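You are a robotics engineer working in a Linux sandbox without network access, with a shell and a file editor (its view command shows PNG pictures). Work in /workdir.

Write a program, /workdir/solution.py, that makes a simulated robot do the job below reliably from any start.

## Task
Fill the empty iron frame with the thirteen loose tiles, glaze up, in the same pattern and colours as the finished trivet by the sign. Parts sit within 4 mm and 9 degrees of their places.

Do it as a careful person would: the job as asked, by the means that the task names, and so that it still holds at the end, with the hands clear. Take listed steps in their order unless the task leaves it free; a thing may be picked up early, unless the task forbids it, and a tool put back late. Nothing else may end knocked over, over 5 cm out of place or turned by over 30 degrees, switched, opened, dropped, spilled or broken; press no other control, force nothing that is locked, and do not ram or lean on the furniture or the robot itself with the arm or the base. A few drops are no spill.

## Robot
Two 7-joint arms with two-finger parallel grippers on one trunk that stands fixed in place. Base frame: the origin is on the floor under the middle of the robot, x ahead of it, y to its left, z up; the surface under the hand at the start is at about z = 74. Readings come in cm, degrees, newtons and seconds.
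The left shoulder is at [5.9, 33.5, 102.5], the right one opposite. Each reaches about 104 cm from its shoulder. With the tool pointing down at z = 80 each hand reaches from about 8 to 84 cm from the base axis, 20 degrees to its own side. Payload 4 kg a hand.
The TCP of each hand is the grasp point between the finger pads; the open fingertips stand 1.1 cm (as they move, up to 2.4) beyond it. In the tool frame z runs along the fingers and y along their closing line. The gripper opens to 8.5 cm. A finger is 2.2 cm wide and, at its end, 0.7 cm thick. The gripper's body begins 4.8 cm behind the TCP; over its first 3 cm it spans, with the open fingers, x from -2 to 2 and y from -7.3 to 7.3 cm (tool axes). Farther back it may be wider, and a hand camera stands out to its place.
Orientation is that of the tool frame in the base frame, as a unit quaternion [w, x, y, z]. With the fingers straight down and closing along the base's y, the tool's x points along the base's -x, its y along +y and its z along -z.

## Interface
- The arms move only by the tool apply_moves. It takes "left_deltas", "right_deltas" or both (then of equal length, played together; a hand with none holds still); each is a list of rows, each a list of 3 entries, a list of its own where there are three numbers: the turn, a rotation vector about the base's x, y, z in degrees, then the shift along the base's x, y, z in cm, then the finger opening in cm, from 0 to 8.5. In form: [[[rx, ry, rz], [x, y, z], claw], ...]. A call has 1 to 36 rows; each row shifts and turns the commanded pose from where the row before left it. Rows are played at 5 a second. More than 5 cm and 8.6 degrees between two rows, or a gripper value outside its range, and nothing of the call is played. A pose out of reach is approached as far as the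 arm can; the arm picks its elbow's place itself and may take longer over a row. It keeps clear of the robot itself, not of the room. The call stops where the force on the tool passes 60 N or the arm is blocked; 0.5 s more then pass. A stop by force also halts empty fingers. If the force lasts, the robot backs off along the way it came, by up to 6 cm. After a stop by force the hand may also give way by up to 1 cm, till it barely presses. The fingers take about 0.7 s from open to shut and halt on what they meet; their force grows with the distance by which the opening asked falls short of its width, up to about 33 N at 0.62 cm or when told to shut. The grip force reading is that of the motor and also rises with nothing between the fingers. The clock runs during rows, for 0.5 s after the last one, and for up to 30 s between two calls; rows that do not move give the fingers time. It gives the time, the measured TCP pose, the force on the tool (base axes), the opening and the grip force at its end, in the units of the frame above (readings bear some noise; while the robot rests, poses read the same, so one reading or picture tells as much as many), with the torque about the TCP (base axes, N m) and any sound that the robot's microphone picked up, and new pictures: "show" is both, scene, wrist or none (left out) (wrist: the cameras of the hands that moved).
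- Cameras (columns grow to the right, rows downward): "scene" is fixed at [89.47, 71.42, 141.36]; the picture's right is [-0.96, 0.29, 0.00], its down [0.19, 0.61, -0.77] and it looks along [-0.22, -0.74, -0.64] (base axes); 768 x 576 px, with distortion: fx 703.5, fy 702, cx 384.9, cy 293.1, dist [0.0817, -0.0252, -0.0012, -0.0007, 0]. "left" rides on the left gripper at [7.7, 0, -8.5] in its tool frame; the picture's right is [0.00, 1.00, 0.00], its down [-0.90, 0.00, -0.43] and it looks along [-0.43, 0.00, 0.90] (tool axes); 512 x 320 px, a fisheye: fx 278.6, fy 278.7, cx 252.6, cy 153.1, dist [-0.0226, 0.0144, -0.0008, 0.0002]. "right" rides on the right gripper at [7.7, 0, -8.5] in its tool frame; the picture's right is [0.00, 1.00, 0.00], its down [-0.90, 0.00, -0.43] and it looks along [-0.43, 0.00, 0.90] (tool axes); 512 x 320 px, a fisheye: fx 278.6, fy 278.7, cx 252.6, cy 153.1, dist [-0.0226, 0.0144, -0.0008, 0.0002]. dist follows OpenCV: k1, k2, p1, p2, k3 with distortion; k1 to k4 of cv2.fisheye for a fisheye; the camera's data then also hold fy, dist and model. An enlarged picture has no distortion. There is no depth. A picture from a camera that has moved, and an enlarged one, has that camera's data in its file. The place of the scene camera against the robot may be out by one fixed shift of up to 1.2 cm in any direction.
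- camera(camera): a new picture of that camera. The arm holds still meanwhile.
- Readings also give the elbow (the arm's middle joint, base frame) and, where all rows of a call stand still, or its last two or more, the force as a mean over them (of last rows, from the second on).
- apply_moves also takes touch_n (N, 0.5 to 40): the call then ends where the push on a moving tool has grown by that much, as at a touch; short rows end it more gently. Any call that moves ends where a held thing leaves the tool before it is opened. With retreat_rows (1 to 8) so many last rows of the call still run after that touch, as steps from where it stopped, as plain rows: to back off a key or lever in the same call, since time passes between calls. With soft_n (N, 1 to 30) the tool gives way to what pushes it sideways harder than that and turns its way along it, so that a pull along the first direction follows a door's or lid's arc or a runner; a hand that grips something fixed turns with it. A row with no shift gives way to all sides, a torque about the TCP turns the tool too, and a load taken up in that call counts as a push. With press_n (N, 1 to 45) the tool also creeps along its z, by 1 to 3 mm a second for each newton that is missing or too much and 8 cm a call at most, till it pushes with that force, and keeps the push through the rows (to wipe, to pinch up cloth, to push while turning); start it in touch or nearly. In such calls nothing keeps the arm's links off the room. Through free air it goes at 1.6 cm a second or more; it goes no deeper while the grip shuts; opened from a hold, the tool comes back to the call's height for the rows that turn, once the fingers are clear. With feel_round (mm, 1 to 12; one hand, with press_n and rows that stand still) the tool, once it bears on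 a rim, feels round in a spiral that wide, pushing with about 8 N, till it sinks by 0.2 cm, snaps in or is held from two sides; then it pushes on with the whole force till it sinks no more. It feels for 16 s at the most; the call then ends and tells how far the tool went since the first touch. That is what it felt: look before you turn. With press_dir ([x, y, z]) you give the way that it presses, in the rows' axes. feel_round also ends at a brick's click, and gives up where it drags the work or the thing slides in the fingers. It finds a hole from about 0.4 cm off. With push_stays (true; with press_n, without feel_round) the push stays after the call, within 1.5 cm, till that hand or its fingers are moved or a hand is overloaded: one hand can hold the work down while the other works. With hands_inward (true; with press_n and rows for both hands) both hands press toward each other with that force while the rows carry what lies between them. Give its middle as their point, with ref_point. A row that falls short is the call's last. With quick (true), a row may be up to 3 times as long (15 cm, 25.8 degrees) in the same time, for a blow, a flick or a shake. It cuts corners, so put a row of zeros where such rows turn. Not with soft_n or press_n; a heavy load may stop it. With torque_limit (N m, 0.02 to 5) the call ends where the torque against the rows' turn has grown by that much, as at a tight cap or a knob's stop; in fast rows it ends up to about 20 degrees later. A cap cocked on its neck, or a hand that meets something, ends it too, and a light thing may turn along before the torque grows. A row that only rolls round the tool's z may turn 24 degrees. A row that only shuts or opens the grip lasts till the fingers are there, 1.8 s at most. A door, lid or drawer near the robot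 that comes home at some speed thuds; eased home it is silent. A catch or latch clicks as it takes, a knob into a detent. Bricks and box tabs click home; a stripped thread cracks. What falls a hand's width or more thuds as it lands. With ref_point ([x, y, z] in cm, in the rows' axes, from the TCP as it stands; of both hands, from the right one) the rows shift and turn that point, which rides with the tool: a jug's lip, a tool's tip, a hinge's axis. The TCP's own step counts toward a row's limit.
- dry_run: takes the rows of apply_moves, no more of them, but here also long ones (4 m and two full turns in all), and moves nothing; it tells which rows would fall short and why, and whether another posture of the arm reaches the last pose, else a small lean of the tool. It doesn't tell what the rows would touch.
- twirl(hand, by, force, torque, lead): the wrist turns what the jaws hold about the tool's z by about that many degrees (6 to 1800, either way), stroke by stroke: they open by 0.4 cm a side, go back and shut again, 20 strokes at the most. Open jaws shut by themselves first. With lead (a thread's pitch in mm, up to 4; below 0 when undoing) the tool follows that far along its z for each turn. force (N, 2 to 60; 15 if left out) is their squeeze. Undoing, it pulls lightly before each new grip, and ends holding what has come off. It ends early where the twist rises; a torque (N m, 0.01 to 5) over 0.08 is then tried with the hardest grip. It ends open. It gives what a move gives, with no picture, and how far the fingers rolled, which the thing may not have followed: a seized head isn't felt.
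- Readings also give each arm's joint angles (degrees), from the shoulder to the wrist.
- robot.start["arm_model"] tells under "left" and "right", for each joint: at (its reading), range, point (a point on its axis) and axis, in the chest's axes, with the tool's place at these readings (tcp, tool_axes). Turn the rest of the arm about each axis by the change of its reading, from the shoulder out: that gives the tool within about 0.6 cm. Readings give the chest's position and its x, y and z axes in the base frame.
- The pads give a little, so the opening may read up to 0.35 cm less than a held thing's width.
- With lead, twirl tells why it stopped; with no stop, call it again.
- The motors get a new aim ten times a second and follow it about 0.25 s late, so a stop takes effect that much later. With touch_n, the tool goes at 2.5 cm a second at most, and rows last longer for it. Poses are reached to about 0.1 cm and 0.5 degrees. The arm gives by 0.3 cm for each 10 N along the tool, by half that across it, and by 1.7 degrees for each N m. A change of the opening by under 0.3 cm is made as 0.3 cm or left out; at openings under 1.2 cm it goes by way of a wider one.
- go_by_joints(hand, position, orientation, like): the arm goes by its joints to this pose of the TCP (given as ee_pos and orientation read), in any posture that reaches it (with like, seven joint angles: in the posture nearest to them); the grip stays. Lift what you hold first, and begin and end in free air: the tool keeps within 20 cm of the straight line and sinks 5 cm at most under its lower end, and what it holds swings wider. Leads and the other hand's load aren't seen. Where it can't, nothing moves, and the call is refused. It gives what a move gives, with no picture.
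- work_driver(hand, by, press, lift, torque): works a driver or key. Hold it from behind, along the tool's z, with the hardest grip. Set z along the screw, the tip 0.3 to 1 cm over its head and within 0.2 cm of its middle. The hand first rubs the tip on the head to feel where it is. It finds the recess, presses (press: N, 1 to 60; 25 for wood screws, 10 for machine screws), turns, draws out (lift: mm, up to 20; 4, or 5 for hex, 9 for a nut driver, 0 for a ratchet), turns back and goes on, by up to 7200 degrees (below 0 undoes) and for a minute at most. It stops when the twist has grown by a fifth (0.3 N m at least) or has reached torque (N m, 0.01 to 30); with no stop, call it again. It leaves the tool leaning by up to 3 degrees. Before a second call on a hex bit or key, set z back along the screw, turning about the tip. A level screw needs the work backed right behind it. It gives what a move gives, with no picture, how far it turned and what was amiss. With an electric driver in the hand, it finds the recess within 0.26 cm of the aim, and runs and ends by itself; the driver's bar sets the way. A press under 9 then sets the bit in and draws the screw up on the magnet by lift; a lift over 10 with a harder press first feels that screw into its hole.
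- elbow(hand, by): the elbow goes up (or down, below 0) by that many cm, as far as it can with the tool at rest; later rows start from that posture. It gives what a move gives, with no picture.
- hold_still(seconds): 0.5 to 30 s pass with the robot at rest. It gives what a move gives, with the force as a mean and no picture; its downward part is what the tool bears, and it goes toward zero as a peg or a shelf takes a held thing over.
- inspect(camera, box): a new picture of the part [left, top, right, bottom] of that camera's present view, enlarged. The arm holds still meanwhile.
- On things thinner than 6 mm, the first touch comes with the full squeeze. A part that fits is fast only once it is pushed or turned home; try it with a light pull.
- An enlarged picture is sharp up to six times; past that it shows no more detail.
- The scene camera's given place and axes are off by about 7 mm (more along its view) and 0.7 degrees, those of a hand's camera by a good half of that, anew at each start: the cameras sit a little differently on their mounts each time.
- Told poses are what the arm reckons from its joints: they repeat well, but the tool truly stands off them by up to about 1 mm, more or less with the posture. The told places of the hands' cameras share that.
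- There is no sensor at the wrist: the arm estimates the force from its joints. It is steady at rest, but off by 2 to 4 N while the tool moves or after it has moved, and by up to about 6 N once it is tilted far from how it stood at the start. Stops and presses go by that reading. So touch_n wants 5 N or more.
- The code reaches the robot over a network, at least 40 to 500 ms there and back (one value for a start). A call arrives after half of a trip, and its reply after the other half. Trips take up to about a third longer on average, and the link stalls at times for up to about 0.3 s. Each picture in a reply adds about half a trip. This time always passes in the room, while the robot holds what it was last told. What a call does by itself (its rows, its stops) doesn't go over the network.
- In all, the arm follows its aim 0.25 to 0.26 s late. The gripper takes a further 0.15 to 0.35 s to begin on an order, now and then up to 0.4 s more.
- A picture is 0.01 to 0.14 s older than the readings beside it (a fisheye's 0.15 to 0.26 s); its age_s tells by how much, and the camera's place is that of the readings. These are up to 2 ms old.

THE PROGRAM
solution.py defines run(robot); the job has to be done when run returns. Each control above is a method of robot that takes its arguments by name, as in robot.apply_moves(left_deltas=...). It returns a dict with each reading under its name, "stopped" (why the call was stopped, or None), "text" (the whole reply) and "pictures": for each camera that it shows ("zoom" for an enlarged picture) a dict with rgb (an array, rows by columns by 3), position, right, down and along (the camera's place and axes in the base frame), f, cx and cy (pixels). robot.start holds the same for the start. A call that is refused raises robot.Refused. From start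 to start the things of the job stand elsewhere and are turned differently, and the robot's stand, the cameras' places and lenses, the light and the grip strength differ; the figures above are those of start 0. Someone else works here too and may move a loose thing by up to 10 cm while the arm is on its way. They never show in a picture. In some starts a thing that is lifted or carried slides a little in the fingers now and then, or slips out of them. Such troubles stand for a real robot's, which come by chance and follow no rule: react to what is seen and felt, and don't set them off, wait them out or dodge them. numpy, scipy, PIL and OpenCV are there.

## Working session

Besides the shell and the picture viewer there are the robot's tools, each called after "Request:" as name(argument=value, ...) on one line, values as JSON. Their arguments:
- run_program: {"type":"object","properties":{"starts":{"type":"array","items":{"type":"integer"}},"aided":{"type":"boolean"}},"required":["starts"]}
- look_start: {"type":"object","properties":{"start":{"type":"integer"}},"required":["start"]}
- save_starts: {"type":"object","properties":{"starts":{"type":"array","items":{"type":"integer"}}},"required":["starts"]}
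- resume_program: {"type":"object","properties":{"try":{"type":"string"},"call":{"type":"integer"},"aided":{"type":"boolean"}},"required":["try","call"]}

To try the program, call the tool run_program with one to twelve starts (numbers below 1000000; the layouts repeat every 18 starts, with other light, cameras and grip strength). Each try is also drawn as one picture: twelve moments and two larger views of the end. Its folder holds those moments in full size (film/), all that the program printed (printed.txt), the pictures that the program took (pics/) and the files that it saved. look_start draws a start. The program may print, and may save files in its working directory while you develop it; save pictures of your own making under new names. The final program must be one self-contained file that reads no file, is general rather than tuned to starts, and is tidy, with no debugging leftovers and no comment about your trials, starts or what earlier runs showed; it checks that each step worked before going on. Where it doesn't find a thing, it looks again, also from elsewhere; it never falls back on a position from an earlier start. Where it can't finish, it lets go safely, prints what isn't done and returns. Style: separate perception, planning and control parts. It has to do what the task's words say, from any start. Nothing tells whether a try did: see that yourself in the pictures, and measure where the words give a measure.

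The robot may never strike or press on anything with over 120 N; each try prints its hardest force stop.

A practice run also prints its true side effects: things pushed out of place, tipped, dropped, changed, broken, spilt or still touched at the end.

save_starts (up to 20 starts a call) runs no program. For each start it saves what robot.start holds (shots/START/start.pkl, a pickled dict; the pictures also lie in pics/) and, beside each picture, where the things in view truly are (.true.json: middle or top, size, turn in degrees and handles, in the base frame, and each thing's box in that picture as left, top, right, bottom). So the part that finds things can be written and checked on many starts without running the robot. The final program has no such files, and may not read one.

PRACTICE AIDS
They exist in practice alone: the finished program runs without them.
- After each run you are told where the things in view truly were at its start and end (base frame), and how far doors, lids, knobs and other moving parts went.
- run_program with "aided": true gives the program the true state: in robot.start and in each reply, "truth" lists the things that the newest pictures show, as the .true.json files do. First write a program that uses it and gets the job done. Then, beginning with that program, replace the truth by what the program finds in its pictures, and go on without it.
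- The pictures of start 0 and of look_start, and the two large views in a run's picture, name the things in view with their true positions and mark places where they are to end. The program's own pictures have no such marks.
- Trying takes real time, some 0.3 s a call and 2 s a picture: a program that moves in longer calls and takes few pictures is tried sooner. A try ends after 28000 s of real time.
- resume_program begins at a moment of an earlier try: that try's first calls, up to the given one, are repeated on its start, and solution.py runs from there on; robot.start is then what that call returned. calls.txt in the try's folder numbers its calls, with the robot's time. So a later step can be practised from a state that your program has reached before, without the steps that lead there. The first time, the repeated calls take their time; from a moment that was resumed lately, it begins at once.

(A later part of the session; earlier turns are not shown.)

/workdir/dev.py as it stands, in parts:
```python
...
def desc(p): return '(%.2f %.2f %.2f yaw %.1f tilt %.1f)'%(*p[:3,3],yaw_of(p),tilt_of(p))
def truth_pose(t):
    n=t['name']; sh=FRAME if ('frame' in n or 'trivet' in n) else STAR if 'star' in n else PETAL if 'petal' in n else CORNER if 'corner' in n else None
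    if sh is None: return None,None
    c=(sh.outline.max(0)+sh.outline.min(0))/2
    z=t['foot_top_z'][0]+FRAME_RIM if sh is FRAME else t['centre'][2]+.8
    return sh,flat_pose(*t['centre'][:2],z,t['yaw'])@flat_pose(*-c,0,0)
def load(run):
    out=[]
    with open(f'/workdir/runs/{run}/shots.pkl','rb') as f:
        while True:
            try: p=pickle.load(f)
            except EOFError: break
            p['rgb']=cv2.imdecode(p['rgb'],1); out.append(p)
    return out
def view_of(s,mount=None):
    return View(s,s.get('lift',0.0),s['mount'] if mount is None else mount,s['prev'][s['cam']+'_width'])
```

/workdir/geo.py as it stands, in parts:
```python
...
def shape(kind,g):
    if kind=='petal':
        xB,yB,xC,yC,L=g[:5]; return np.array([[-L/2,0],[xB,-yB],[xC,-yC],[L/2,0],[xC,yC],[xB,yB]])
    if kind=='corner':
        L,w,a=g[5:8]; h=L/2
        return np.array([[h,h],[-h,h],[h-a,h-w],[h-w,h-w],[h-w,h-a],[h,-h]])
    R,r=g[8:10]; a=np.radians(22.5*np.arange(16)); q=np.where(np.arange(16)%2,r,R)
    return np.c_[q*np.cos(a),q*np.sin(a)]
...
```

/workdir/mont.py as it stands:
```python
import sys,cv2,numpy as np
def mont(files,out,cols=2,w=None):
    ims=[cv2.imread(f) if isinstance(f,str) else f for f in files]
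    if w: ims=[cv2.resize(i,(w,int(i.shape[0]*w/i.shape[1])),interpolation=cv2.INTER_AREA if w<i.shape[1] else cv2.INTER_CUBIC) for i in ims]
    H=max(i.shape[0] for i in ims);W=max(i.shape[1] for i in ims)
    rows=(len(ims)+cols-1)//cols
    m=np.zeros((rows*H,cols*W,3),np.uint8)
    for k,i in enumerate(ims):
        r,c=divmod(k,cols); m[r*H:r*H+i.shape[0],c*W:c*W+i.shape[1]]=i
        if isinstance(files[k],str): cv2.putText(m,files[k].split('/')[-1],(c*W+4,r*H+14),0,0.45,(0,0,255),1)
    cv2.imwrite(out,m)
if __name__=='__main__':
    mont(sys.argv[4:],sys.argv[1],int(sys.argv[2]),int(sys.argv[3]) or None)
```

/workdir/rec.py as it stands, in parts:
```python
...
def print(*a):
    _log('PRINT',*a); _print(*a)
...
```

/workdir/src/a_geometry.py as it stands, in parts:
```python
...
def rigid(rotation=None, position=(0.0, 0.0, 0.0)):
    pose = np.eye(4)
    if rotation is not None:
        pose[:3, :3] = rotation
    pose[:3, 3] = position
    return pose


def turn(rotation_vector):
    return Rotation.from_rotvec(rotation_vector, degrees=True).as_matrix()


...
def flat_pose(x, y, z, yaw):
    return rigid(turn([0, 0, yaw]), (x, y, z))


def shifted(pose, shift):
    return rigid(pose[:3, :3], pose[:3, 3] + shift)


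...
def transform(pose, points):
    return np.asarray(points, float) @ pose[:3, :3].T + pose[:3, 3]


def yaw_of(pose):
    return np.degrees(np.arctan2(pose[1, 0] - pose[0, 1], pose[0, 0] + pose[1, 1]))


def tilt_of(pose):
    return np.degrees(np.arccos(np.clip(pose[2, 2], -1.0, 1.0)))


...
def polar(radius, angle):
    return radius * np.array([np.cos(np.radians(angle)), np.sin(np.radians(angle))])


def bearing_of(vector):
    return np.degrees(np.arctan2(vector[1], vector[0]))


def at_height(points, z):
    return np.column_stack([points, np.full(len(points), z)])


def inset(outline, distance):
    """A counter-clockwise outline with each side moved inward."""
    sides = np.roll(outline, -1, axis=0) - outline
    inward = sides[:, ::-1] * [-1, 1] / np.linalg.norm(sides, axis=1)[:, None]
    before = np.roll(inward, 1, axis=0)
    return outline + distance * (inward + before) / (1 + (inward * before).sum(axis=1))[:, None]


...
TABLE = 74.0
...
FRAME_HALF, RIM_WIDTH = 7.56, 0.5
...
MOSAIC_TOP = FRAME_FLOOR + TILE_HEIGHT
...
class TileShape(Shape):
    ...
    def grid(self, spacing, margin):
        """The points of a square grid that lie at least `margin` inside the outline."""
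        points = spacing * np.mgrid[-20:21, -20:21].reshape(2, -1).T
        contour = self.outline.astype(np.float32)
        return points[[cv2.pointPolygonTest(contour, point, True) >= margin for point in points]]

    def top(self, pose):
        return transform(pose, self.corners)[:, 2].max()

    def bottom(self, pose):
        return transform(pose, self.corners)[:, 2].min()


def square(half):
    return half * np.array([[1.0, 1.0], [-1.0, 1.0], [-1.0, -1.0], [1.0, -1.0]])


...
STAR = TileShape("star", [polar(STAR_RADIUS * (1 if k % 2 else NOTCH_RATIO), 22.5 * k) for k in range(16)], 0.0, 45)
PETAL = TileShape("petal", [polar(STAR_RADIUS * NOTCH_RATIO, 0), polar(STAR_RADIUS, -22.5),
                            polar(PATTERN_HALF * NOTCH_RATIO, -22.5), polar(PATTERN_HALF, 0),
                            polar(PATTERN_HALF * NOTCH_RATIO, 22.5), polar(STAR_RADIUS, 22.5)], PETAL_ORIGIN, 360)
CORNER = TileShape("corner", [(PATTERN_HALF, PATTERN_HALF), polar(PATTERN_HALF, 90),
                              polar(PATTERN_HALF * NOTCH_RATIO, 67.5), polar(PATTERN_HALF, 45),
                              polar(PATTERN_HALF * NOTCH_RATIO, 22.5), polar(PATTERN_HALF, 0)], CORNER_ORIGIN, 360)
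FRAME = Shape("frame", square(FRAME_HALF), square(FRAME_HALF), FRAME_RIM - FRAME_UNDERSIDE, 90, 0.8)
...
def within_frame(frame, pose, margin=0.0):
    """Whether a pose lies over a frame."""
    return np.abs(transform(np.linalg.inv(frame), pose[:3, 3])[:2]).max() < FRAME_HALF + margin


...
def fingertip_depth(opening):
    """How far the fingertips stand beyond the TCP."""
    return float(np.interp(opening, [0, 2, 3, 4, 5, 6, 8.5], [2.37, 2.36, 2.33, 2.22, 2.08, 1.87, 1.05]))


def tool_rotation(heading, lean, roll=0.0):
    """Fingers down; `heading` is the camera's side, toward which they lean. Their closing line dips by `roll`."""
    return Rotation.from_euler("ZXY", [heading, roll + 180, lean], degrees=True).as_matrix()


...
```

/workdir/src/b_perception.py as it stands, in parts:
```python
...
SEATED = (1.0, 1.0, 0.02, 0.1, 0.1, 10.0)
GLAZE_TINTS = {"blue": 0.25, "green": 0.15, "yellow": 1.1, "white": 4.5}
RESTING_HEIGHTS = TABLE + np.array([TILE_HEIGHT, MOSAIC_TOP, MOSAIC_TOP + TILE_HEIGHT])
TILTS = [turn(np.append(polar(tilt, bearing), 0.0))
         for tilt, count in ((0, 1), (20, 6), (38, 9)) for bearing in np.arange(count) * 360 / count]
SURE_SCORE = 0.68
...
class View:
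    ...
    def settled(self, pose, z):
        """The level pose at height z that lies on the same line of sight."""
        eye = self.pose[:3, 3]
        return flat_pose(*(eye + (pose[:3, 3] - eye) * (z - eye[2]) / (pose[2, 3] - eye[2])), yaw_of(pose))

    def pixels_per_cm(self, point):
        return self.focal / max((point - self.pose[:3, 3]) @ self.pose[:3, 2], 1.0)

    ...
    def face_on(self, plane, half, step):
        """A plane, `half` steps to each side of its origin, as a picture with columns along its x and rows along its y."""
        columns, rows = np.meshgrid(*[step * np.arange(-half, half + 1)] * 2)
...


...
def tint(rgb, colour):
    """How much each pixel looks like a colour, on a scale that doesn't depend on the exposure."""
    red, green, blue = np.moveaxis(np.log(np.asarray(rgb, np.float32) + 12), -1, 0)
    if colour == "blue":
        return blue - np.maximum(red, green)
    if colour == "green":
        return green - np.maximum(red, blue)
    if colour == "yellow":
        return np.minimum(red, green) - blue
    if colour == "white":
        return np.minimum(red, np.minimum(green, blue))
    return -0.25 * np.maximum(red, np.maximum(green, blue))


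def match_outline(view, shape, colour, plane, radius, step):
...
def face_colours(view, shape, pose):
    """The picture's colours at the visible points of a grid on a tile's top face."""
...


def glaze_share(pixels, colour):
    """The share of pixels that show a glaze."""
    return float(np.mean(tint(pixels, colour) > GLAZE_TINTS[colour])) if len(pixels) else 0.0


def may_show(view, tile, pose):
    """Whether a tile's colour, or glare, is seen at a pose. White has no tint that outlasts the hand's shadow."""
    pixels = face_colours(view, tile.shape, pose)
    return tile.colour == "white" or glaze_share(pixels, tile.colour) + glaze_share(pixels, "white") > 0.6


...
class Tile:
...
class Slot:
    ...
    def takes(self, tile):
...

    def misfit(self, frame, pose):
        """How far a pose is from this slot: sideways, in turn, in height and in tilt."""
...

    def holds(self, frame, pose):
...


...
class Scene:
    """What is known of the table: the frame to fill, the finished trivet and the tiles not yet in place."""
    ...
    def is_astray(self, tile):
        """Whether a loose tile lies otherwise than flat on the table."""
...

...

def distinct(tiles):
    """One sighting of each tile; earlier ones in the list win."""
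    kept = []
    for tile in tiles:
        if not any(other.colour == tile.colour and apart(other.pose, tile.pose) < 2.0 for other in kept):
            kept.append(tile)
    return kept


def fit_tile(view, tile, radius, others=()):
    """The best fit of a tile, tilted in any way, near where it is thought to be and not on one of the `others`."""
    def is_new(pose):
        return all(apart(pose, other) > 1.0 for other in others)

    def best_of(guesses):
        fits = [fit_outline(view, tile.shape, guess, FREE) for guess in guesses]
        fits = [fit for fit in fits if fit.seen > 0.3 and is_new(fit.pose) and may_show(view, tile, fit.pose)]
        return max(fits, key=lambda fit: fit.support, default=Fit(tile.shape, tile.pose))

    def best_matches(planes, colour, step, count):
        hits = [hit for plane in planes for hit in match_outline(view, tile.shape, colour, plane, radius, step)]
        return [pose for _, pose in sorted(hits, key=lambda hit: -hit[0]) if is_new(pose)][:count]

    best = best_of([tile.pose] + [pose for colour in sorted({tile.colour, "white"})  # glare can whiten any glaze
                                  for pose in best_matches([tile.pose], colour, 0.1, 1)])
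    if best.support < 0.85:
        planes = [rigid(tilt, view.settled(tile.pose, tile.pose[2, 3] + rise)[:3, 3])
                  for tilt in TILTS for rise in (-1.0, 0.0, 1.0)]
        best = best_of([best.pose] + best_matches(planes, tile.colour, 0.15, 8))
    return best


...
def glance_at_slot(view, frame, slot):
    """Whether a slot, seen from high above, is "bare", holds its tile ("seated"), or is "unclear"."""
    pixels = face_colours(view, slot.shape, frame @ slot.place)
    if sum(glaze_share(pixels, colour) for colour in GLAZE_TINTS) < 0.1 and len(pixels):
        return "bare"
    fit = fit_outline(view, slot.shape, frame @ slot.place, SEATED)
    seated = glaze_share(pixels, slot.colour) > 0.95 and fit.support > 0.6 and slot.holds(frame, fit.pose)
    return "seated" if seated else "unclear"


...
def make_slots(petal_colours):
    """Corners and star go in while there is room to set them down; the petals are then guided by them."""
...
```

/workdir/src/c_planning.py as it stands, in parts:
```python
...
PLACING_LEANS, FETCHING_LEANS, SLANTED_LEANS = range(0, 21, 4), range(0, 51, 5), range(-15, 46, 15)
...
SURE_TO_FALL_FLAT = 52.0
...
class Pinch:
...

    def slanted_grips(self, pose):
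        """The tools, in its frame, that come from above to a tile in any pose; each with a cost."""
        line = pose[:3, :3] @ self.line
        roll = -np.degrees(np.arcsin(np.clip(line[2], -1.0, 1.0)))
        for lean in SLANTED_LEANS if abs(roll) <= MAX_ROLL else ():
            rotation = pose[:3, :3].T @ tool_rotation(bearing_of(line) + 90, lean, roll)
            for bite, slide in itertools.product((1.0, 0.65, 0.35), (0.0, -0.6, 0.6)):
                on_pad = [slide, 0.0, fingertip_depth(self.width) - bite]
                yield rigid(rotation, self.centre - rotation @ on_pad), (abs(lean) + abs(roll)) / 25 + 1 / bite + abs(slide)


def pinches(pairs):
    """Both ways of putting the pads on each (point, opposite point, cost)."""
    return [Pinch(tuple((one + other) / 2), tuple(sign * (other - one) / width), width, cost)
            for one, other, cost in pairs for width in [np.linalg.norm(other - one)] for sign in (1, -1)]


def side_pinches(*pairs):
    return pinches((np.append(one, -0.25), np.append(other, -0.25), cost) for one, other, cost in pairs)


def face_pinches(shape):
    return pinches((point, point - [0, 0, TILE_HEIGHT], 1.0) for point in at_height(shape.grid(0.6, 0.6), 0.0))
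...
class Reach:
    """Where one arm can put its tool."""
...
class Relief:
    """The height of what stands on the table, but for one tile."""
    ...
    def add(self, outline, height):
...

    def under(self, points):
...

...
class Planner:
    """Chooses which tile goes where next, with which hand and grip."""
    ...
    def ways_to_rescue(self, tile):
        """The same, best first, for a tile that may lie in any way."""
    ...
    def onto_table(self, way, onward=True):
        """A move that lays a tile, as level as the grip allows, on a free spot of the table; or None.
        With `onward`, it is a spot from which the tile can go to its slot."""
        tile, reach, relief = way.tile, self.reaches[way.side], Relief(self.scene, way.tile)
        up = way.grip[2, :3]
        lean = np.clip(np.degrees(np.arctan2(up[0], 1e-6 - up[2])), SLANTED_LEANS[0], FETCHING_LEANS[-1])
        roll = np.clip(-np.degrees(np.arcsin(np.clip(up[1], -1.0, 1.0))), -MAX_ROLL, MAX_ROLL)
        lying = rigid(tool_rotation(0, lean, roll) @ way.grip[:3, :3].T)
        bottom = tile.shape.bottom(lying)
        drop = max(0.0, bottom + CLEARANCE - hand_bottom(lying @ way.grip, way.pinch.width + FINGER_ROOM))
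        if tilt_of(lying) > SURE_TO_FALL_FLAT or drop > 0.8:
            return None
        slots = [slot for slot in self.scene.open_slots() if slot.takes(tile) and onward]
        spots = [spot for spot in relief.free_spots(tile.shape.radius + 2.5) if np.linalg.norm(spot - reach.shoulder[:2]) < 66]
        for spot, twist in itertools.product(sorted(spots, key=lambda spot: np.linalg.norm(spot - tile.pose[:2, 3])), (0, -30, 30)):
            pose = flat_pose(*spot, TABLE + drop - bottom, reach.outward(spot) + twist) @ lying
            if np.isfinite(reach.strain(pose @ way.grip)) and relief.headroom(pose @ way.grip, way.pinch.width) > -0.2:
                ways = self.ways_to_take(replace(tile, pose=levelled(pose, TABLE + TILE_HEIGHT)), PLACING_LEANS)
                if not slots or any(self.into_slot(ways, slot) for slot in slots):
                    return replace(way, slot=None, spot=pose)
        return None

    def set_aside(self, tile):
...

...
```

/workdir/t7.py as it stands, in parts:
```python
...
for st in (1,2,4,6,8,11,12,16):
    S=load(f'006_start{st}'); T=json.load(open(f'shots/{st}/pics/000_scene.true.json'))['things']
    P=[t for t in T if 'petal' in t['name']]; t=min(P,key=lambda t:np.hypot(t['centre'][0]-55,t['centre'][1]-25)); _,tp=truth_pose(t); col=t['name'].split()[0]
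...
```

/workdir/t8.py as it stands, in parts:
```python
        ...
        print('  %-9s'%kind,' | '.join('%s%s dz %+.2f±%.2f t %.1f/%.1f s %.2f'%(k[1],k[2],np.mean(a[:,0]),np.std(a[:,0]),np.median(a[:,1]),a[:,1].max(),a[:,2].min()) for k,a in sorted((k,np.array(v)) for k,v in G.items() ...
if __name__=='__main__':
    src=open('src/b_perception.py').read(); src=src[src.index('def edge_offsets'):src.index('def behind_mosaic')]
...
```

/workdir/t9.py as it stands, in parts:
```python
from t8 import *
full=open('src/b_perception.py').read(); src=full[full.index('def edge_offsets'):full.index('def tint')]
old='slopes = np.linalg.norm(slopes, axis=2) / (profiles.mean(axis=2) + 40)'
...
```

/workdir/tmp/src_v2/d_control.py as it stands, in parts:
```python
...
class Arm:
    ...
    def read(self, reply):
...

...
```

```bash
cd /workdir && cat > t27.py <<'EOF'
from dev import *
import sys
from scipy.optimize import minimize
reaches={s:Reach(s,np.array([5.9,y,102.5])) for s,y in(('left',33.5),('right',-33.5))}
def true_relief(sc):
    r=Relief.__new__(Relief); r.heights=np.full(r.SIZE,TABLE,np.float32)
    r.add(transform(sc.frame,at_height(square(FRAME_HALF),0)),76.3); r.add(transform(sc.frame,at_height(square(FRAME_HALF-.5),0)),75.4)
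    for s in sc.slots:
        if s.filled: r.add(transform(sc.frame@s.place,at_height(s.shape.outline,0)),77.0)
    for t in sc.loose: r.add(transform(t.pose,at_height(t.shape.outline,0)),75.6)
    return r
def body(sh):
    ed=lambda o:np.vstack([a+(b-a)*t for a,b in zip(o,np.roll(o,-1,0)) for t in np.arange(0,1,.2/np.linalg.norm(b-a))])
    P=[at_height(ed(inset(sh.outline,i)),z) for i,z in ((0,0),(0,-.4),(0,-.8),(.13,-1.2),(.27,-1.6))]+[at_height(sh.grid(.25,.3),z) for z in (0,-1.6)]
    com=np.append(sh.grid(.25,0).mean(0),-.78); return np.vstack(P)-com,com
B={sh:body(sh) for sh in (PETAL,STAR,CORNER)}
def settle(sh,r,xy,R):
    P,com=B[sh]
    def z(R):
        Q=P@R.T+[*xy,0]; return (r.under(Q)-Q[:,2]).max()
    cur=z(R)
    for step in (4,2,1,.5):
        for _ in range(40):
            c=[turn([*polar(step,a),0])@R for a in range(0,360,20)]; zs=[z(x) for x in c]
            if min(zs)>=cur-1e-4: break
            cur=min(zs); R=c[int(np.argmin(zs))]
    return rigid(R,[*xy,cur])@rigid(None,-com)
def case(seed):
    rng=np.random.default_rng(seed); st=rng.integers(18)
    T=json.load(open(f'shots/{st}/pics/000_scene.true.json'))['things']
    sc=Scene(slots=make_slots(['green','blue']*4))
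    for t in T:
        sh,p=truth_pose(t)
        if sh is FRAME: sc.frame=p
        elif sh: sc.loose.append(Tile(sh,{CORNER:'white',STAR:'yellow'}.get(sh,t['name'].split()[0]),p))
    sc.trivet=flat_pose(95,12,76.3,0)
    order=sorted(sc.slots,key=lambda s:s.rank+rng.random()*.5); n=rng.integers(13)
    for s in order[:n+1]:
        t=rng.permutation([t for t in sc.loose if s.takes(t)])[0]; sc.loose.remove(t); s.filled=s is not order[n]
    goal=sc.frame@order[n].place; way=t.pose[:2,3]-goal[:2,3]; way/=np.linalg.norm(way)
    far=next(d for d in np.arange(0,30,.2) if not within_frame(sc.frame,shifted(goal,[*(d*way),0]),2.5))
    off=way*far*rng.random()
    R=turn([0,0,yaw_of(goal)+rng.normal()*3*np.linalg.norm(off)])
    if seed%5==0: R=turn([*polar(85,rng.random()*360),0])@R
    com=transform(goal,B[t.shape][1])
    t.pose=settle(t.shape,true_relief(sc),com[:2]+off,R); sc.loose.append(t)
    return sc,t,order[n],n
if __name__=='__main__':
    tot=collections.Counter()
    for seed in range(int(sys.argv[1]),int(sys.argv[2])):
        sc,t,slot,n=case(seed); P=Planner(sc,reaches); t0=time.time()
        if slot.holds(sc.frame,t.pose) or not sc.is_astray(t) or tilt_of(t.pose)>120: tot['skip']+=1; continue
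        m=P.set_aside(t); tot[bool(m)]+=1
        rel=np.linalg.inv(sc.frame)@t.pose
        txt='%d n=%d %s rel %s top %.1f miss %s'%(seed,n,t,desc(rel),t.shape.top(t.pose),slot.misfit(sc.frame,t.pose).round(1))
        if not m: print('NONE',txt,'%.1fs'%(time.time()-t0))
        elif len(sys.argv)>3:
            tool=t.pose@m.grip; print(txt,m.side,'w %.1f cost %.1f tooltilt %.0f spot %s'%(m.pinch.width,m.cost,180-tilt_of(tool),desc(m.spot)),'%.1fs'%(time.time()-t0))
    print(tot)
EOF
(timeout 550 python3 t27.py 0 40 v > tmp/a.txt &  timeout 550 python3 t27.py 40 160 > tmp/b.txt; wait); cat tmp/a.txt tmp/b.txt | cut -c1-220
```

```text
0 n=8 blue petal rel (-4.32 2.52 2.36 yaw 100.7 tilt 57.2) top 80.2 miss [ 1.3 34.3  1.7 57.2] left w 3.8 cost 2.4 tooltilt 4 spot (66.00 18.00 76.54 yaw 30.5 tilt 42.1) 0.4s
1 n=6 blue petal rel (9.04 -0.30 0.74 yaw 41.8 tilt 54.6) top 78.7 miss [ 6.8  3.2  0.  54.6] right w 3.8 cost 2.3 tooltilt 3 spot (64.00 -8.00 76.34 yaw -141.3 tilt 39.5) 0.3s
2 n=3 white corner rel (-6.71 3.45 1.40 yaw 84.1 tilt 19.3) top 78.7 miss [ 2.3  5.9  0.7 19.3] left w 1.9 cost 1.8 tooltilt 10 spot (50.00 22.00 75.62 yaw 75.4 tilt 0.0) 0.2s
3 n=1 white corner rel (8.52 6.94 0.97 yaw 11.6 tilt 26.1) top 79.4 miss [ 4.3 11.6  0.3 26.1] right w 1.9 cost 2.7 tooltilt 18 spot (64.00 -28.00 75.75 yaw -174.6 tilt 4.1) 0.2s
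4 n=12 green petal rel (2.85 -3.18 2.30 yaw 136.3 tilt 0.0) top 78.6 miss [ 8.  43.7  1.6  0. ] right w 3.7 cost 0.0 tooltilt 0 spot (52.00 2.00 75.60 yaw 60.1 tilt 0.0) 0.3s
5 n=10 green petal rel (-1.35 -6.18 2.63 yaw 33.4 tilt 69.8) top 80.8 miss [ 8.5 33.4  1.9 69.8] left w 3.8 cost 1.4 tooltilt 0 spot (50.00 6.00 76.10 yaw -76.9 tilt 19.8) 0.3s
6 n=6 blue petal rel (7.90 0.28 1.99 yaw 66.9 tilt 28.0) top 79.1 miss [ 5.6 21.9  1.3 28. ] left w 3.7 cost 1.8 tooltilt 19 spot (56.00 -8.00 75.61 yaw -17.1 tilt 0.0) 0.2s
7 n=8 blue petal rel (-5.05 4.69 2.30 yaw 51.8 tilt 0.0) top 78.6 miss [8.3 6.8 1.6 0. ] left w 3.7 cost 0.0 tooltilt 0 spot (68.00 20.00 75.60 yaw -34.8 tilt 0.0) 0.2s
8 n=4 yellow star rel (2.86 6.14 2.30 yaw -6.1 tilt 0.0) top 78.6 miss [6.8 6.1 1.6 0. ] left w 5.4 cost 0.8 tooltilt 5 spot (70.00 22.00 75.60 yaw -77.7 tilt 0.0) 0.2s
NONE 9 n=11 green petal rel (-2.26 -9.67 -0.47 yaw 164.0 tilt 70.7) top 77.7 miss [ 9.9 16.   1.2 70.7] 1.1s
10 n=12 green petal rel (-0.28 0.55 2.62 yaw 171.5 tilt 71.0) top 80.8 miss [ 4.2  8.5  1.9 71. ] left w 3.8 cost 2.0 tooltilt 15 spot (66.00 20.00 76.35 yaw 122.3 tilt 41.0) 0.4s
11 n=1 white corner rel (-2.86 -5.49 2.30 yaw -93.5 tilt 0.0) top 78.6 miss [7.7 3.5 1.6 0. ] left w 1.9 cost 0.0 tooltilt 0 spot (50.00 6.00 75.60 yaw 148.1 tilt 0.0) 0.2s
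12 n=3 white corner rel (-1.71 10.22 0.12 yaw 2.3 tilt 37.9) top 79.3 miss [ 8.5  2.3  0.6 37.9] left w 1.9 cost 1.7 tooltilt 15 spot (56.00 28.00 75.78 yaw -96.3 tilt 2.9) 0.2s
13 n=11 green petal rel (1.99 -7.70 2.12 yaw 36.1 tilt 23.3) top 79.2 miss [ 8.1 36.1  1.4 23.3] left w 3.7 cost 1.5 tooltilt 11 spot (54.00 2.00 75.79 yaw -55.7 tilt 5.5) 0.2s
14 n=10 green petal rel (4.08 -6.84 2.30 yaw -84.1 tilt 0.0) top 78.6 miss [4.7 5.9 1.6 0. ] right w 3.7 cost 0.0 tooltilt 0 spot (54.00 2.00 75.60 yaw -166.1 tilt 0.0) 0.3s
15 n=9 green petal rel (-0.79 -10.43 -0.07 yaw 113.7 tilt 70.5) top 78.4 miss [14.9 23.7  0.8 70.5] right w 3.7 cost 1.7 tooltilt 15 spot (54.00 4.00 76.56 yaw 60.4 tilt 40.5) 0.5s
16 n=7 blue petal rel (-5.21 2.22 2.30 yaw 124.7 tilt 0.0) top 78.6 miss [ 2.3 10.3  1.6  0. ] left w 3.7 cost 0.6 tooltilt 5 spot (70.00 18.00 75.60 yaw 8.9 tilt 0.0) 0.2s
17 n=10 green petal rel (9.14 -5.49 1.31 yaw -159.8 tilt 40.6) top 78.8 miss [14.7 20.2  0.6 40.6] right w 4.7 cost 3.6 tooltilt 22 spot (60.00 -8.00 75.73 yaw 115.2 tilt 0.0) 0.3s
18 n=5 blue petal rel (-7.96 2.60 1.93 yaw 135.1 tilt 29.7) top 79.2 miss [ 4.8  0.1  1.2 29.7] left w 3.8 cost 1.7 tooltilt 1 spot (66.00 18.00 75.99 yaw 120.5 tilt 14.7) 0.2s
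20 n=3 white corner rel (-4.17 -4.36 1.58 yaw 159.6 tilt 75.1) top 80.8 miss [ 0.8 20.4  0.9 75.1] left w 1.6 cost 2.2 tooltilt 15 spot (48.00 14.00 76.82 yaw 13.1 tilt 48.0) 0.3s
21 n=10 green petal rel (4.33 -0.01 1.44 yaw -0.0 tilt 9.2) top 78.1 miss [0.1 0.  0.7 9.2] right w 4.0 cost 5.5 tooltilt 1 spot (66.00 -10.00 75.60 yaw -158.6 tilt 0.0) 0.4s
22 n=4 yellow star rel (3.62 3.20 2.25 yaw -5.4 tilt 8.5) top 78.9 miss [4.8 5.4 1.5 8.5] left w 5.4 cost 1.5 tooltilt 8 spot (52.00 2.00 75.60 yaw -146.8 tilt 0.0) 0.2s
23 n=9 green petal rel (-5.49 0.64 2.30 yaw -98.0 tilt 0.0) top 78.6 miss [7.5 8.  1.6 0. ] left w 3.7 cost 0.0 tooltilt 0 spot (68.00 18.00 75.60 yaw -171.5 tilt 0.0) 0.2s
24 n=4 yellow star rel (3.19 2.68 1.97 yaw 0.3 tilt 12.9) top 78.9 miss [ 4.2  0.3  1.3 12.9] left w 5.4 cost 1.7 tooltilt 10 spot (52.00 -2.00 75.60 yaw -105.1 tilt 0.0) 0.2s
27 n=9 green petal rel (4.29 0.01 1.87 yaw -2.2 tilt 27.1) top 79.1 miss [ 0.2  2.2  1.2 27.1] right w 3.7 cost 2.3 tooltilt 7 spot (62.00 -8.00 76.01 yaw -133.1 tilt 11.2) 0.3s
28 n=11 green petal rel (7.55 -5.42 2.20 yaw -127.4 tilt 11.8) top 78.9 miss [ 7.6 37.4  1.5 11.8] left w 3.7 cost 1.3 tooltilt 6 spot (52.00 -6.00 75.60 yaw 161.9 tilt 0.0) 0.3s
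NONE 29 n=0 white corner rel (-8.02 1.01 0.94 yaw -113.0 tilt 39.1) top 79.1 miss [14.1 23.   0.2 39.1] 0.1s
30 n=3 white corner rel (8.04 -5.50 2.29 yaw -48.7 tilt 70.8) top 83.0 miss [ 3.3 41.3  1.6 70.8] left w 1.9 cost 1.0 tooltilt 0 spot (50.00 -4.00 76.25 yaw -130.4 tilt 20.8) 0.3s
31 n=11 green petal rel (6.40 -8.98 0.83 yaw -74.9 tilt 54.5) top 78.9 miss [ 7.8 15.1  0.1 54.5] right w 3.7 cost 1.4 tooltilt 7 spot (56.00 -2.00 76.68 yaw -125.3 tilt 39.2) 0.3s
32 n=2 white corner rel (2.65 5.36 1.62 yaw -4.3 tilt 13.3) top 79.0 miss [ 2.2  4.3  0.9 13.3] right w 1.9 cost 2.0 tooltilt 18 spot (58.00 -20.00 75.60 yaw -75.5 tilt 0.0) 0.2s
33 n=5 blue petal rel (-6.19 -2.48 2.30 yaw -139.5 tilt 0.0) top 78.6 miss [3.1 4.5 1.6 0. ] left w 3.7 cost 0.0 tooltilt 0 spot (68.00 18.00 75.60 yaw 143.5 tilt 0.0) 0.2s
34 n=0 white corner rel (-10.22 3.67 0.13 yaw 77.9 tilt 39.4) top 79.4 miss [ 5.5 12.1  0.6 39.4] left w 1.9 cost 1.9 tooltilt 0 spot (50.00 18.00 76.34 yaw 70.6 tilt 24.4) 0.2s
35 n=4 yellow star rel (3.73 5.82 2.31 yaw 1.1 tilt 0.2) top 78.6 miss [6.9 1.1 1.6 0.2] left w 5.4 cost 0.9 tooltilt 10 spot (52.00 0.00 75.60 yaw -103.5 tilt 0.0) 0.2s
36 n=2 white corner rel (7.34 -2.94 1.45 yaw -87.3 tilt 15.1) top 78.5 miss [ 3.2  2.7  0.8 15.1] left w 1.9 cost 2.4 tooltilt 21 spot (46.00 0.00 75.60 yaw -129.9 tilt 0.0) 0.2s
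38 n=6 blue petal rel (3.84 5.68 2.30 yaw 111.6 tilt 0.0) top 78.6 miss [ 7.4 23.4  1.6  0. ] left w 3.7 cost 0.7 tooltilt 5 spot (70.00 18.00 75.60 yaw 8.9 tilt 0.0) 0.2s
39 n=6 blue petal rel (9.74 -5.70 -0.18 yaw -50.0 tilt 55.1) top 77.8 miss [ 7.1  5.   0.9 55.1] right w 3.8 cost 1.6 tooltilt 0 spot (60.00 -8.00 76.35 yaw 160.2 tilt 40.1) 0.3s
Counter({True: 34, 'skip': 4, False: 2})
NONE 59 n=7 blue petal rel (-9.41 -0.14 0.11 yaw 123.4 tilt 44.6) top 77.9 miss [ 7.1 11.6  0.6 44.6] 0.2s
NONE 63 n=7 blue petal rel (9.34 -6.11 -0.60 yaw -112.9 tilt 85.5) top 77.7 miss [12.8 22.1  1.3 85.5] 1.0s
Counter({True: 112, 'skip': 6, False: 2})
```

```bash
cd /workdir && cat > t28.py <<'EOF'
import t27,dev
from t27 import *
for room,leans,roll in ((0.7,range(-15,46,15),42),(0.35,range(-15,46,15),42),(0.7,range(-30,51,10),42),(0.7,range(-15,46,15),50)):
    dev.FINGER_ROOM=room; dev.SLANTED_LEANS=leans; dev.MAX_ROLL=roll
    out=[]
    for seed in (9,29,59,63):
        sc,t,slot,n=case(seed); P=Planner(sc,reaches); ways=list(P.ways_to_rescue(t)); m=P.set_aside(t)
        out.append((len(ways),m and round(m.pinch.width,1)))
    print(room,leans,roll,out)
for seed in (9,29,59,63):
    sc,t,slot,n=case(seed); print(seed,transform(np.linalg.inv(sc.frame)@t.pose,t.shape.corners[:6]).round(1).tolist(), (np.linalg.inv(sc.frame)@t.pose)[:3,2])
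EOF
python3 t28.py
```

```text
0.7 range(-15, 46, 15) 42 [(6, None), (0, None), (0, None), (0, None)]
0.35 range(-15, 46, 15) 42 [(6, None), (0, None), (0, None), (0, None)]
0.7 range(-30, 51, 10) 42 [(12, np.float64(4.7)), (0, None), (0, None), (0, None)]
0.7 range(-15, 46, 15) 50 [(6, None), (0, None), (11, np.float64(1.6)), (0, None)]
9 [[-0.2, -9.7, -1.3], [-0.2, -9.4, -0.2], [-2.0, -9.0, 1.4], [-4.6, -9.6, 0.4], [-3.4, -10.3, -2.0], [-0.9, -10.1, -2.0]] [ 0.11 -0.94  0.33]
29 [[-7.3, -1.3, 2.8], [-4.2, 4.4, 0.6], [-6.6, 3.2, 0.2], [-8.0, 0.8, 1.1], [-10.3, 1.5, -0.5], [-12.8, 0.3, -0.9]] [-0.37  0.51  0.78]
59 [[-8.2, -1.5, 1.5], [-7.6, -0.8, 0.8], [-8.0, 1.0, -0.9], [-10.7, 1.3, -1.4], [-11.3, -0.7, 0.5], [-9.3, -1.6, 1.6]] [-0.04  0.7   0.71]
63 [[9.4, -4.0, -1.5], [9.3, -4.0, -0.3], [9.2, -5.8, 1.4], [9.2, -8.4, 0.3], [9.5, -7.3, -2.2], [9.5, -4.8, -2.2]] [ 1.   -0.01  0.08]
```

```bash
cd /workdir && python3 - <<'EOF'
p='src/c_planning.py'; s=open(p).read()
s=s.replace('range(-15, 46, 15)\nMAX_ROLL = 42.0','range(-30, 51, 10)\nPICKING_ROLL, LAYING_ROLL = 48.0, 42.0')
old=s[s.index('    def slanted_grips('):s.index('def pinches(')]
new='''    def slanted_grips(self, pose):
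        """The tools, in its frame, that come from above to a tile in any pose and can lay it down; each with a cost."""
        line = pose[:3, :3] @ self.line
        roll = -np.degrees(np.arcsin(np.clip(line[2], -1.0, 1.0)))
        for lean in SLANTED_LEANS if abs(roll) <= PICKING_ROLL else ():
            rotation = pose[:3, :3].T @ tool_rotation(bearing_of(line) + 90, lean, roll)
            fall = tilt_of(flattest(rotation))
            for bite, slide in itertools.product((1.0, 0.65, 0.35), (0.0, -0.6, 0.6)) if fall < SURE_TO_FALL_FLAT else ():
                on_pad = [slide, 0.0, fingertip_depth(self.width) - bite]
                cost = (abs(lean) + abs(roll) + fall) / 25 + 1 / bite + abs(slide)
                yield rigid(rotation, self.centre - rotation @ on_pad), cost


def flattest(grip):
    """The most level way in which a hand at heading 0 can hold a tile in this grip."""
    up = grip[2, :3]
    lean = np.clip(np.degrees(np.arctan2(up[0], 1e-6 - up[2])), SLANTED_LEANS[0], SLANTED_LEANS[-1])
    roll = np.clip(-np.degrees(np.arcsin(np.clip(up[1], -1.0, 1.0))), -LAYING_ROLL, LAYING_ROLL)
    return rigid(tool_rotation(0, lean, roll) @ grip[:3, :3].T)


'''
s=s.replace(old,new)
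old=s[s.index('        up = way.grip[2, :3]'):s.index('        bottom = tile.shape.bottom(lying)')]
s=s.replace(old,'        lying = flattest(way.grip)\n')
s=s.replace('if tilt_of(lying) > SURE_TO_FALL_FLAT or drop > 0.8:','if drop > 0.8:')
open(p,'w').write(s)

p='src/b_perception.py'; s=open(p).read()
s=s.replace('''GLAZE_TINTS = {"blue": 0.25, "green": 0.15, "yellow": 1.1, "white": 4.5}
''','''TINTS = {"blue": 0.25, "green": 0.15, "yellow": 1.1, "white": 4.5, "clay": 0.38}
GLAZES = ("blue", "green", "yellow", "white")
''')
s=s.replace('''((0, 1), (20, 6), (38, 9))''','''((0, 1), (20, 6), (38, 9), (58, 13), (82, 16))''')
s=s.replace('''    if colour == "white":
        return np.minimum(red, np.minimum(green, blue))
''','''    if colour == "white":
        return np.minimum(red, np.minimum(green, blue))
    if colour == "clay":
        return red - green
''')
s=s.replace('''def glaze_share(pixels, colour):
    """The share of pixels that show a glaze."""
    return float(np.mean(tint(pixels, colour) > GLAZE_TINTS[colour])) if len(pixels) else 0.0
''','''def share(pixels, colour):
    """The share of pixels that show a colour."""
    return float(np.mean(tint(pixels, colour) > TINTS[colour])) if len(pixels) else 0.0
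''')
s=s.replace('glaze_share(','share(').replace('for colour in GLAZE_TINTS','for colour in GLAZES')
s=s.replace('''    """Whether a tile's colour, or glare, is seen at a pose. White has no tint that outlasts the hand's shadow."""
    pixels = face_colours(view, tile.shape, pose)
    return tile.colour == "white" or share(pixels, tile.colour) + share(pixels, "white") > 0.6
''','''    """Whether a tile's colour, or glare, is seen at a pose. In the shade, white shows only as a lack of colour."""
    pixels = face_colours(view, tile.shape, pose)
    if tile.colour == "white":
        return sum(share(pixels, colour) for colour in TINTS if colour != "white") < 0.4
    return share(pixels, tile.colour) + share(pixels, "white") > 0.6
''')
s=s.replace('''        planes = [rigid(tilt, view.settled(tile.pose, tile.pose[2, 3] + rise)[:3, 3])
                  for tilt in TILTS for rise in (-1.0, 0.0, 1.0)]
''','''        planes = [rigid(tilt, view.settled(tile.pose, tile.pose[2, 3] + rise)[:3, 3])
                  for tilt in TILTS for rise in (-1.1, 0.0, 1.1)]
        planes = [plane for plane in planes if view.slant(plane) < 62.0]
''')
s=s.replace('''    def pixels_per_cm(self, point):''','''    def slant(self, plane):
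        """The angle between a plane's normal and the way to the camera."""
        way = self.pose[:3, 3] - plane[:3, 3]
        return np.degrees(np.arccos(np.clip(plane[:3, 2] @ way / np.linalg.norm(way), -1.0, 1.0)))

    def pixels_per_cm(self, point):''')
s=s.replace('''        return max(fits, key=lambda fit: fit.support, default''','''        fits = [fit for fit in fits if view.slant(fit.pose) < 68.0]
        return max(fits, key=lambda fit: fit.support, default''')
s=s.replace('''def distinct(tiles):''','''def sight_clay(view):
    """Places nearly under the camera with more bare clay than the sides of level tiles show from there."""
    plane, step = rigid(None, (*view.pose[:2, 3], TABLE + MOSAIC_TOP)), 0.1
    half = int(0.7 * (view.pose[2, 3] - plane[2, 3]) / step)
    image = cv2.GaussianBlur(view.face_on(plane, half, step), (0, 0), 1.0)
    mask = (tint(image, "clay") > TINTS["clay"]) & (tint(image, "yellow") < TINTS["yellow"])
    mask = cv2.morphologyEx(mask.astype(np.uint8), cv2.MORPH_OPEN, cv2.getStructuringElement(cv2.MORPH_ELLIPSE, (11, 11)))
    _, _, stats, middles = cv2.connectedComponentsWithStats(mask)
    return [(area * step ** 2, shifted(plane, [*step * (middle - half), 0.0]))
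            for area, middle in zip(stats[1:, cv2.CC_STAT_AREA], middles[1:]) if np.linalg.norm(middle - half) < half]


def distinct(tiles):''')
open(p,'w').write(s)
EOF
cat > t29.py <<'EOF'
from dev import *
import sys
for run in sys.argv[1:]:
    S=load(run); n=0; last=None
    for k,s in enumerate(S):
        if s['chain'][1]=='look_at_table' or 'find_frame' in s['chain'][:4]:
            if not s['lift']: continue
            v=view_of(s); n+=1
            odd=[(t['name'][:7],t['centre'][:2],t['tilt']) for t in s['truth'] if 'tile' in t['name'] and t['tilt']>20]
            c=[(round(a,1),p[:2,3].round(1).tolist()) for a,p in sight_clay(v) if p[0,3]>38 and p[0,3]<100]
            line=(str([(round(float(a)),np.round(p).astype(int).tolist()) for a,p in c]),str(odd))
            if c and k<int(130): print(run,k,v.pose[:3,3].round(),*line)
    print(run,n,'views')
EOF
python3 t29.py 009_start3 009_start14 009_start9 008_start0 2>&1 | cut -c1-230 | head -70
```

```text
009_start3 26 [63.  4. 98.] [(5, [68, 14]), (2, [69, 16])] [('corner ', [65.9, 13.6], 90)]
009_start3 112 views
009_start14 72 views
009_start9 48 views
008_start0 3 views
```

```bash
cd /workdir && sed -i 's/if c and k<int(130)/if (c or any(o[2]>60 for o in odd)) and (cnt:=cnt+1)<26/; s/n=0; last=None/n=0; cnt=0/' t29.py && python3 t29.py 009_start3 009_start14 2>&1 | cut -c1-200 | head -70
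```

```text
009_start3 26 [63.  4. 98.] [(5, [68, 14]), (2, [69, 16])] [('corner ', [65.9, 13.6], 90)]
009_start3 27 [ 76.  20. 111.] [] [('corner ', [65.9, 13.6], 90)]
009_start3 28 [ 52.  20. 111.] [] [('corner ', [65.9, 13.6], 90)]
009_start3 29 [ 52. -17. 111.] [] [('corner ', [65.9, 13.6], 90)]
009_start3 30 [ 76. -17. 111.] [] [('corner ', [65.9, 13.6], 90)]
009_start3 35 [ 64. -34. 108.] [] [('corner ', [65.9, 13.6], 90)]
009_start3 40 [ 38. -12. 108.] [] [('corner ', [65.9, 13.6], 90)]
009_start3 41 [63.  2. 98.] [] [('corner ', [65.9, 13.6], 90)]
009_start3 42 [ 52. -17. 111.] [] [('corner ', [65.9, 13.6], 90)]
009_start3 43 [ 76. -17. 111.] [] [('corner ', [65.9, 13.6], 90)]
009_start3 44 [ 76.  20. 111.] [] [('corner ', [65.9, 13.6], 90)]
009_start3 45 [ 52.  20. 111.] [] [('corner ', [65.9, 13.6], 90)]
009_start3 117 [63.  4. 97.] [] [('green p', [64.8, 15.5], 77)]
009_start3 118 [ 76.  20. 111.] [] [('green p', [64.8, 15.5], 77)]
009_start3 119 [ 52.  20. 111.] [] [('green p', [64.8, 15.5], 77)]
009_start3 120 [ 52. -17. 111.] [] [('green p', [64.8, 15.5], 77)]
009_start3 121 [ 76. -17. 111.] [] [('green p', [64.8, 15.5], 77)]
009_start3 124 [ 64. -34. 108.] [] [('green p', [64.8, 15.5], 77)]
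009_start3 125 [ 38. -12. 108.] [] [('green p', [64.8, 15.5], 77)]
009_start3 126 [ 66.  -4. 112.] [] [('green p', [64.8, 15.5], 77)]
009_start3 127 [ 38.  16. 108.] [] [('green p', [64.8, 15.5], 77)]
009_start3 128 [ 64.  36. 108.] [] [('green p', [64.8, 15.5], 77)]
009_start3 140 [63.  4. 97.] [] [('green p', [64.8, 15.5], 77)]
009_start3 141 [ 76.  20. 111.] [] [('green p', [64.8, 15.5], 77)]
009_start3 142 [ 52.  20. 111.] [] [('green p', [64.8, 15.5], 77)]
009_start3 112 views
009_start14 67 [66.  2. 97.] [] [('corner ', [61.9, -10.8], 180)]
009_start14 68 [ 52. -17. 110.] [] [('corner ', [61.9, -10.8], 180)]
009_start14 69 [ 76. -17. 110.] [] [('corner ', [61.9, -10.8], 180)]
009_start14 70 [ 76.  20. 111.] [] [('corner ', [61.9, -10.8], 180)]
009_start14 71 [ 52.  20. 111.] [] [('corner ', [61.9, -10.8], 180)]
009_start14 76 [66.  2. 97.] [] [('corner ', [61.9, -10.8], 180)]
009_start14 77 [ 52. -17. 110.] [] [('corner ', [61.9, -10.8], 180)]
009_start14 78 [ 76. -17. 110.] [] [('corner ', [61.9, -10.8], 180)]
009_start14 79 [ 76.  20. 111.] [] [('corner ', [61.9, -10.8], 180)]
009_start14 80 [ 52.  20. 111.] [] [('corner ', [61.9, -10.8], 180)]
009_start14 84 [66.  2. 97.] [] [('corner ', [61.9, -10.8], 180)]
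009_start14 85 [ 52. -17. 110.] [] [('corner ', [61.9, -10.8], 180)]
009_start14 86 [ 76. -17. 110.] [] [('corner ', [61.9, -10.8], 180)]
009_start14 87 [ 76.  20. 111.] [] [('corner ', [61.9, -10.8], 180)]
009_start14 88 [ 52.  20. 111.] [] [('corner ', [61.9, -10.8], 180)]
009_start14 92 [66.  2. 97.] [] [('corner ', [61.9, -10.8], 180)]
009_start14 93 [ 52. -17. 110.] [] [('corner ', [61.9, -10.8], 180)]
009_start14 94 [ 76. -17. 111.] [] [('corner ', [61.9, -10.8], 180)]
009_start14 95 [ 76.  20. 111.] [] [('corner ', [61.9, -10.8], 180)]
009_start14 96 [ 52.  20. 111.] [] [('corner ', [61.9, -10.8], 180)]
009_start14 100 [66.  2. 97.] [] [('corner ', [61.9, -10.8], 180)]
009_start14 101 [ 52. -18. 110.] [] [('corner ', [61.9, -10.8], 180)]
009_start14 102 [ 76. -17. 110.] [] [('corner ', [61.9, -10.8], 180)]
009_start14 103 [ 76.  20. 111.] [] [('corner ', [61.9, -10.8], 180)]
009_start14 104 [ 52.  20. 111.] [] [('corner ', [61.9, -10.8], 180)]
009_start14 72 views
```

```bash
cd /workdir && cat > t30.py <<'EOF'
from dev import *
ims=[]
for run,ks,P in (('009_start3',(26,27,28,29),(65.9,13.6,77.4)),('009_start3',(117,118,119,120),(64.8,15.5,75.7)),('009_start14',(67,68,69,70),(61.9,-10.8,75))):
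    S=load(run)
    for k in ks:
        v=view_of(S[k]); im=v.face_on(rigid(None,P),70,.1)[::-1]
        t=tint(cv2.GaussianBlur(im,(0,0),1),'clay'); y=tint(cv2.GaussianBlur(im,(0,0),1),'yellow')
        m=t>.25
        print(run,k,'clay pct',np.percentile(t[m],[25,50,90]) if m.any() else None,'yellow',np.percentile(y[m],[25,50,90]) if m.any() else None,'table',np.median(t).round(2), 'rgb',np.median(im[m],0) if m.any() else None)
        ims.append(np.hstack([im[:,:,::-1],np.dstack([(t*400).clip(0,255)]*3)]).astype(np.uint8))
mont(ims,'tmp/m.png',4,440)
EOF
python3 t30.py
```

```text
009_start3 26 clay pct [0.36 0.39 0.42] yellow [0.57 0.66 0.94] table 0.05 rgb [104.12  66.59  26.43]
009_start3 27 clay pct [0.29 0.32 0.39] yellow [0.35 0.39 0.94] table 0.01 rgb [157.86 112.73  72.73]
009_start3 28 clay pct [0.29 0.32 0.35] yellow [0.36 0.39 0.46] table 0.04 rgb [144.48 100.43  62.99]
009_start3 29 clay pct [0.32 0.36 0.41] yellow [0.43 0.5  0.91] table 0.02 rgb [79.71 51.34 20.43]
009_start3 117 clay pct [0.31 0.35 0.42] yellow [0.48 0.57 0.72] table 0.03 rgb [64.56 37.33  9.55]
009_start3 118 clay pct [0.29 0.31 0.35] yellow [0.38 0.43 0.48] table 0.01 rgb [152.69 106.04  63.78]
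009_start3 119 clay pct [0.28 0.31 0.35] yellow [0.4  0.44 0.53] table 0.03 rgb [115.76  82.45  43.76]
009_start3 120 clay pct [0.29 0.3  0.39] yellow [0.36 0.39 0.68] table 0.01 rgb [130.79  94.47  60.51]
009_start14 67 clay pct [0.3  0.3  0.37] yellow [0.34 0.35 0.84] table 0.02 rgb [185.24 133.83  90.93]
009_start14 68 clay pct [0.29 0.3  0.32] yellow [0.34 0.35 0.41] table 0.02 rgb [196.86 143.12  98.29]
009_start14 69 clay pct [0.29 0.3  0.38] yellow [0.34 0.35 0.77] table 0.0 rgb [182.57 132.58  90.47]
009_start14 70 clay pct [0.29 0.3  0.4 ] yellow [0.35 0.36 0.98] table 0.01 rgb [205.73 149.6  100.41]
```

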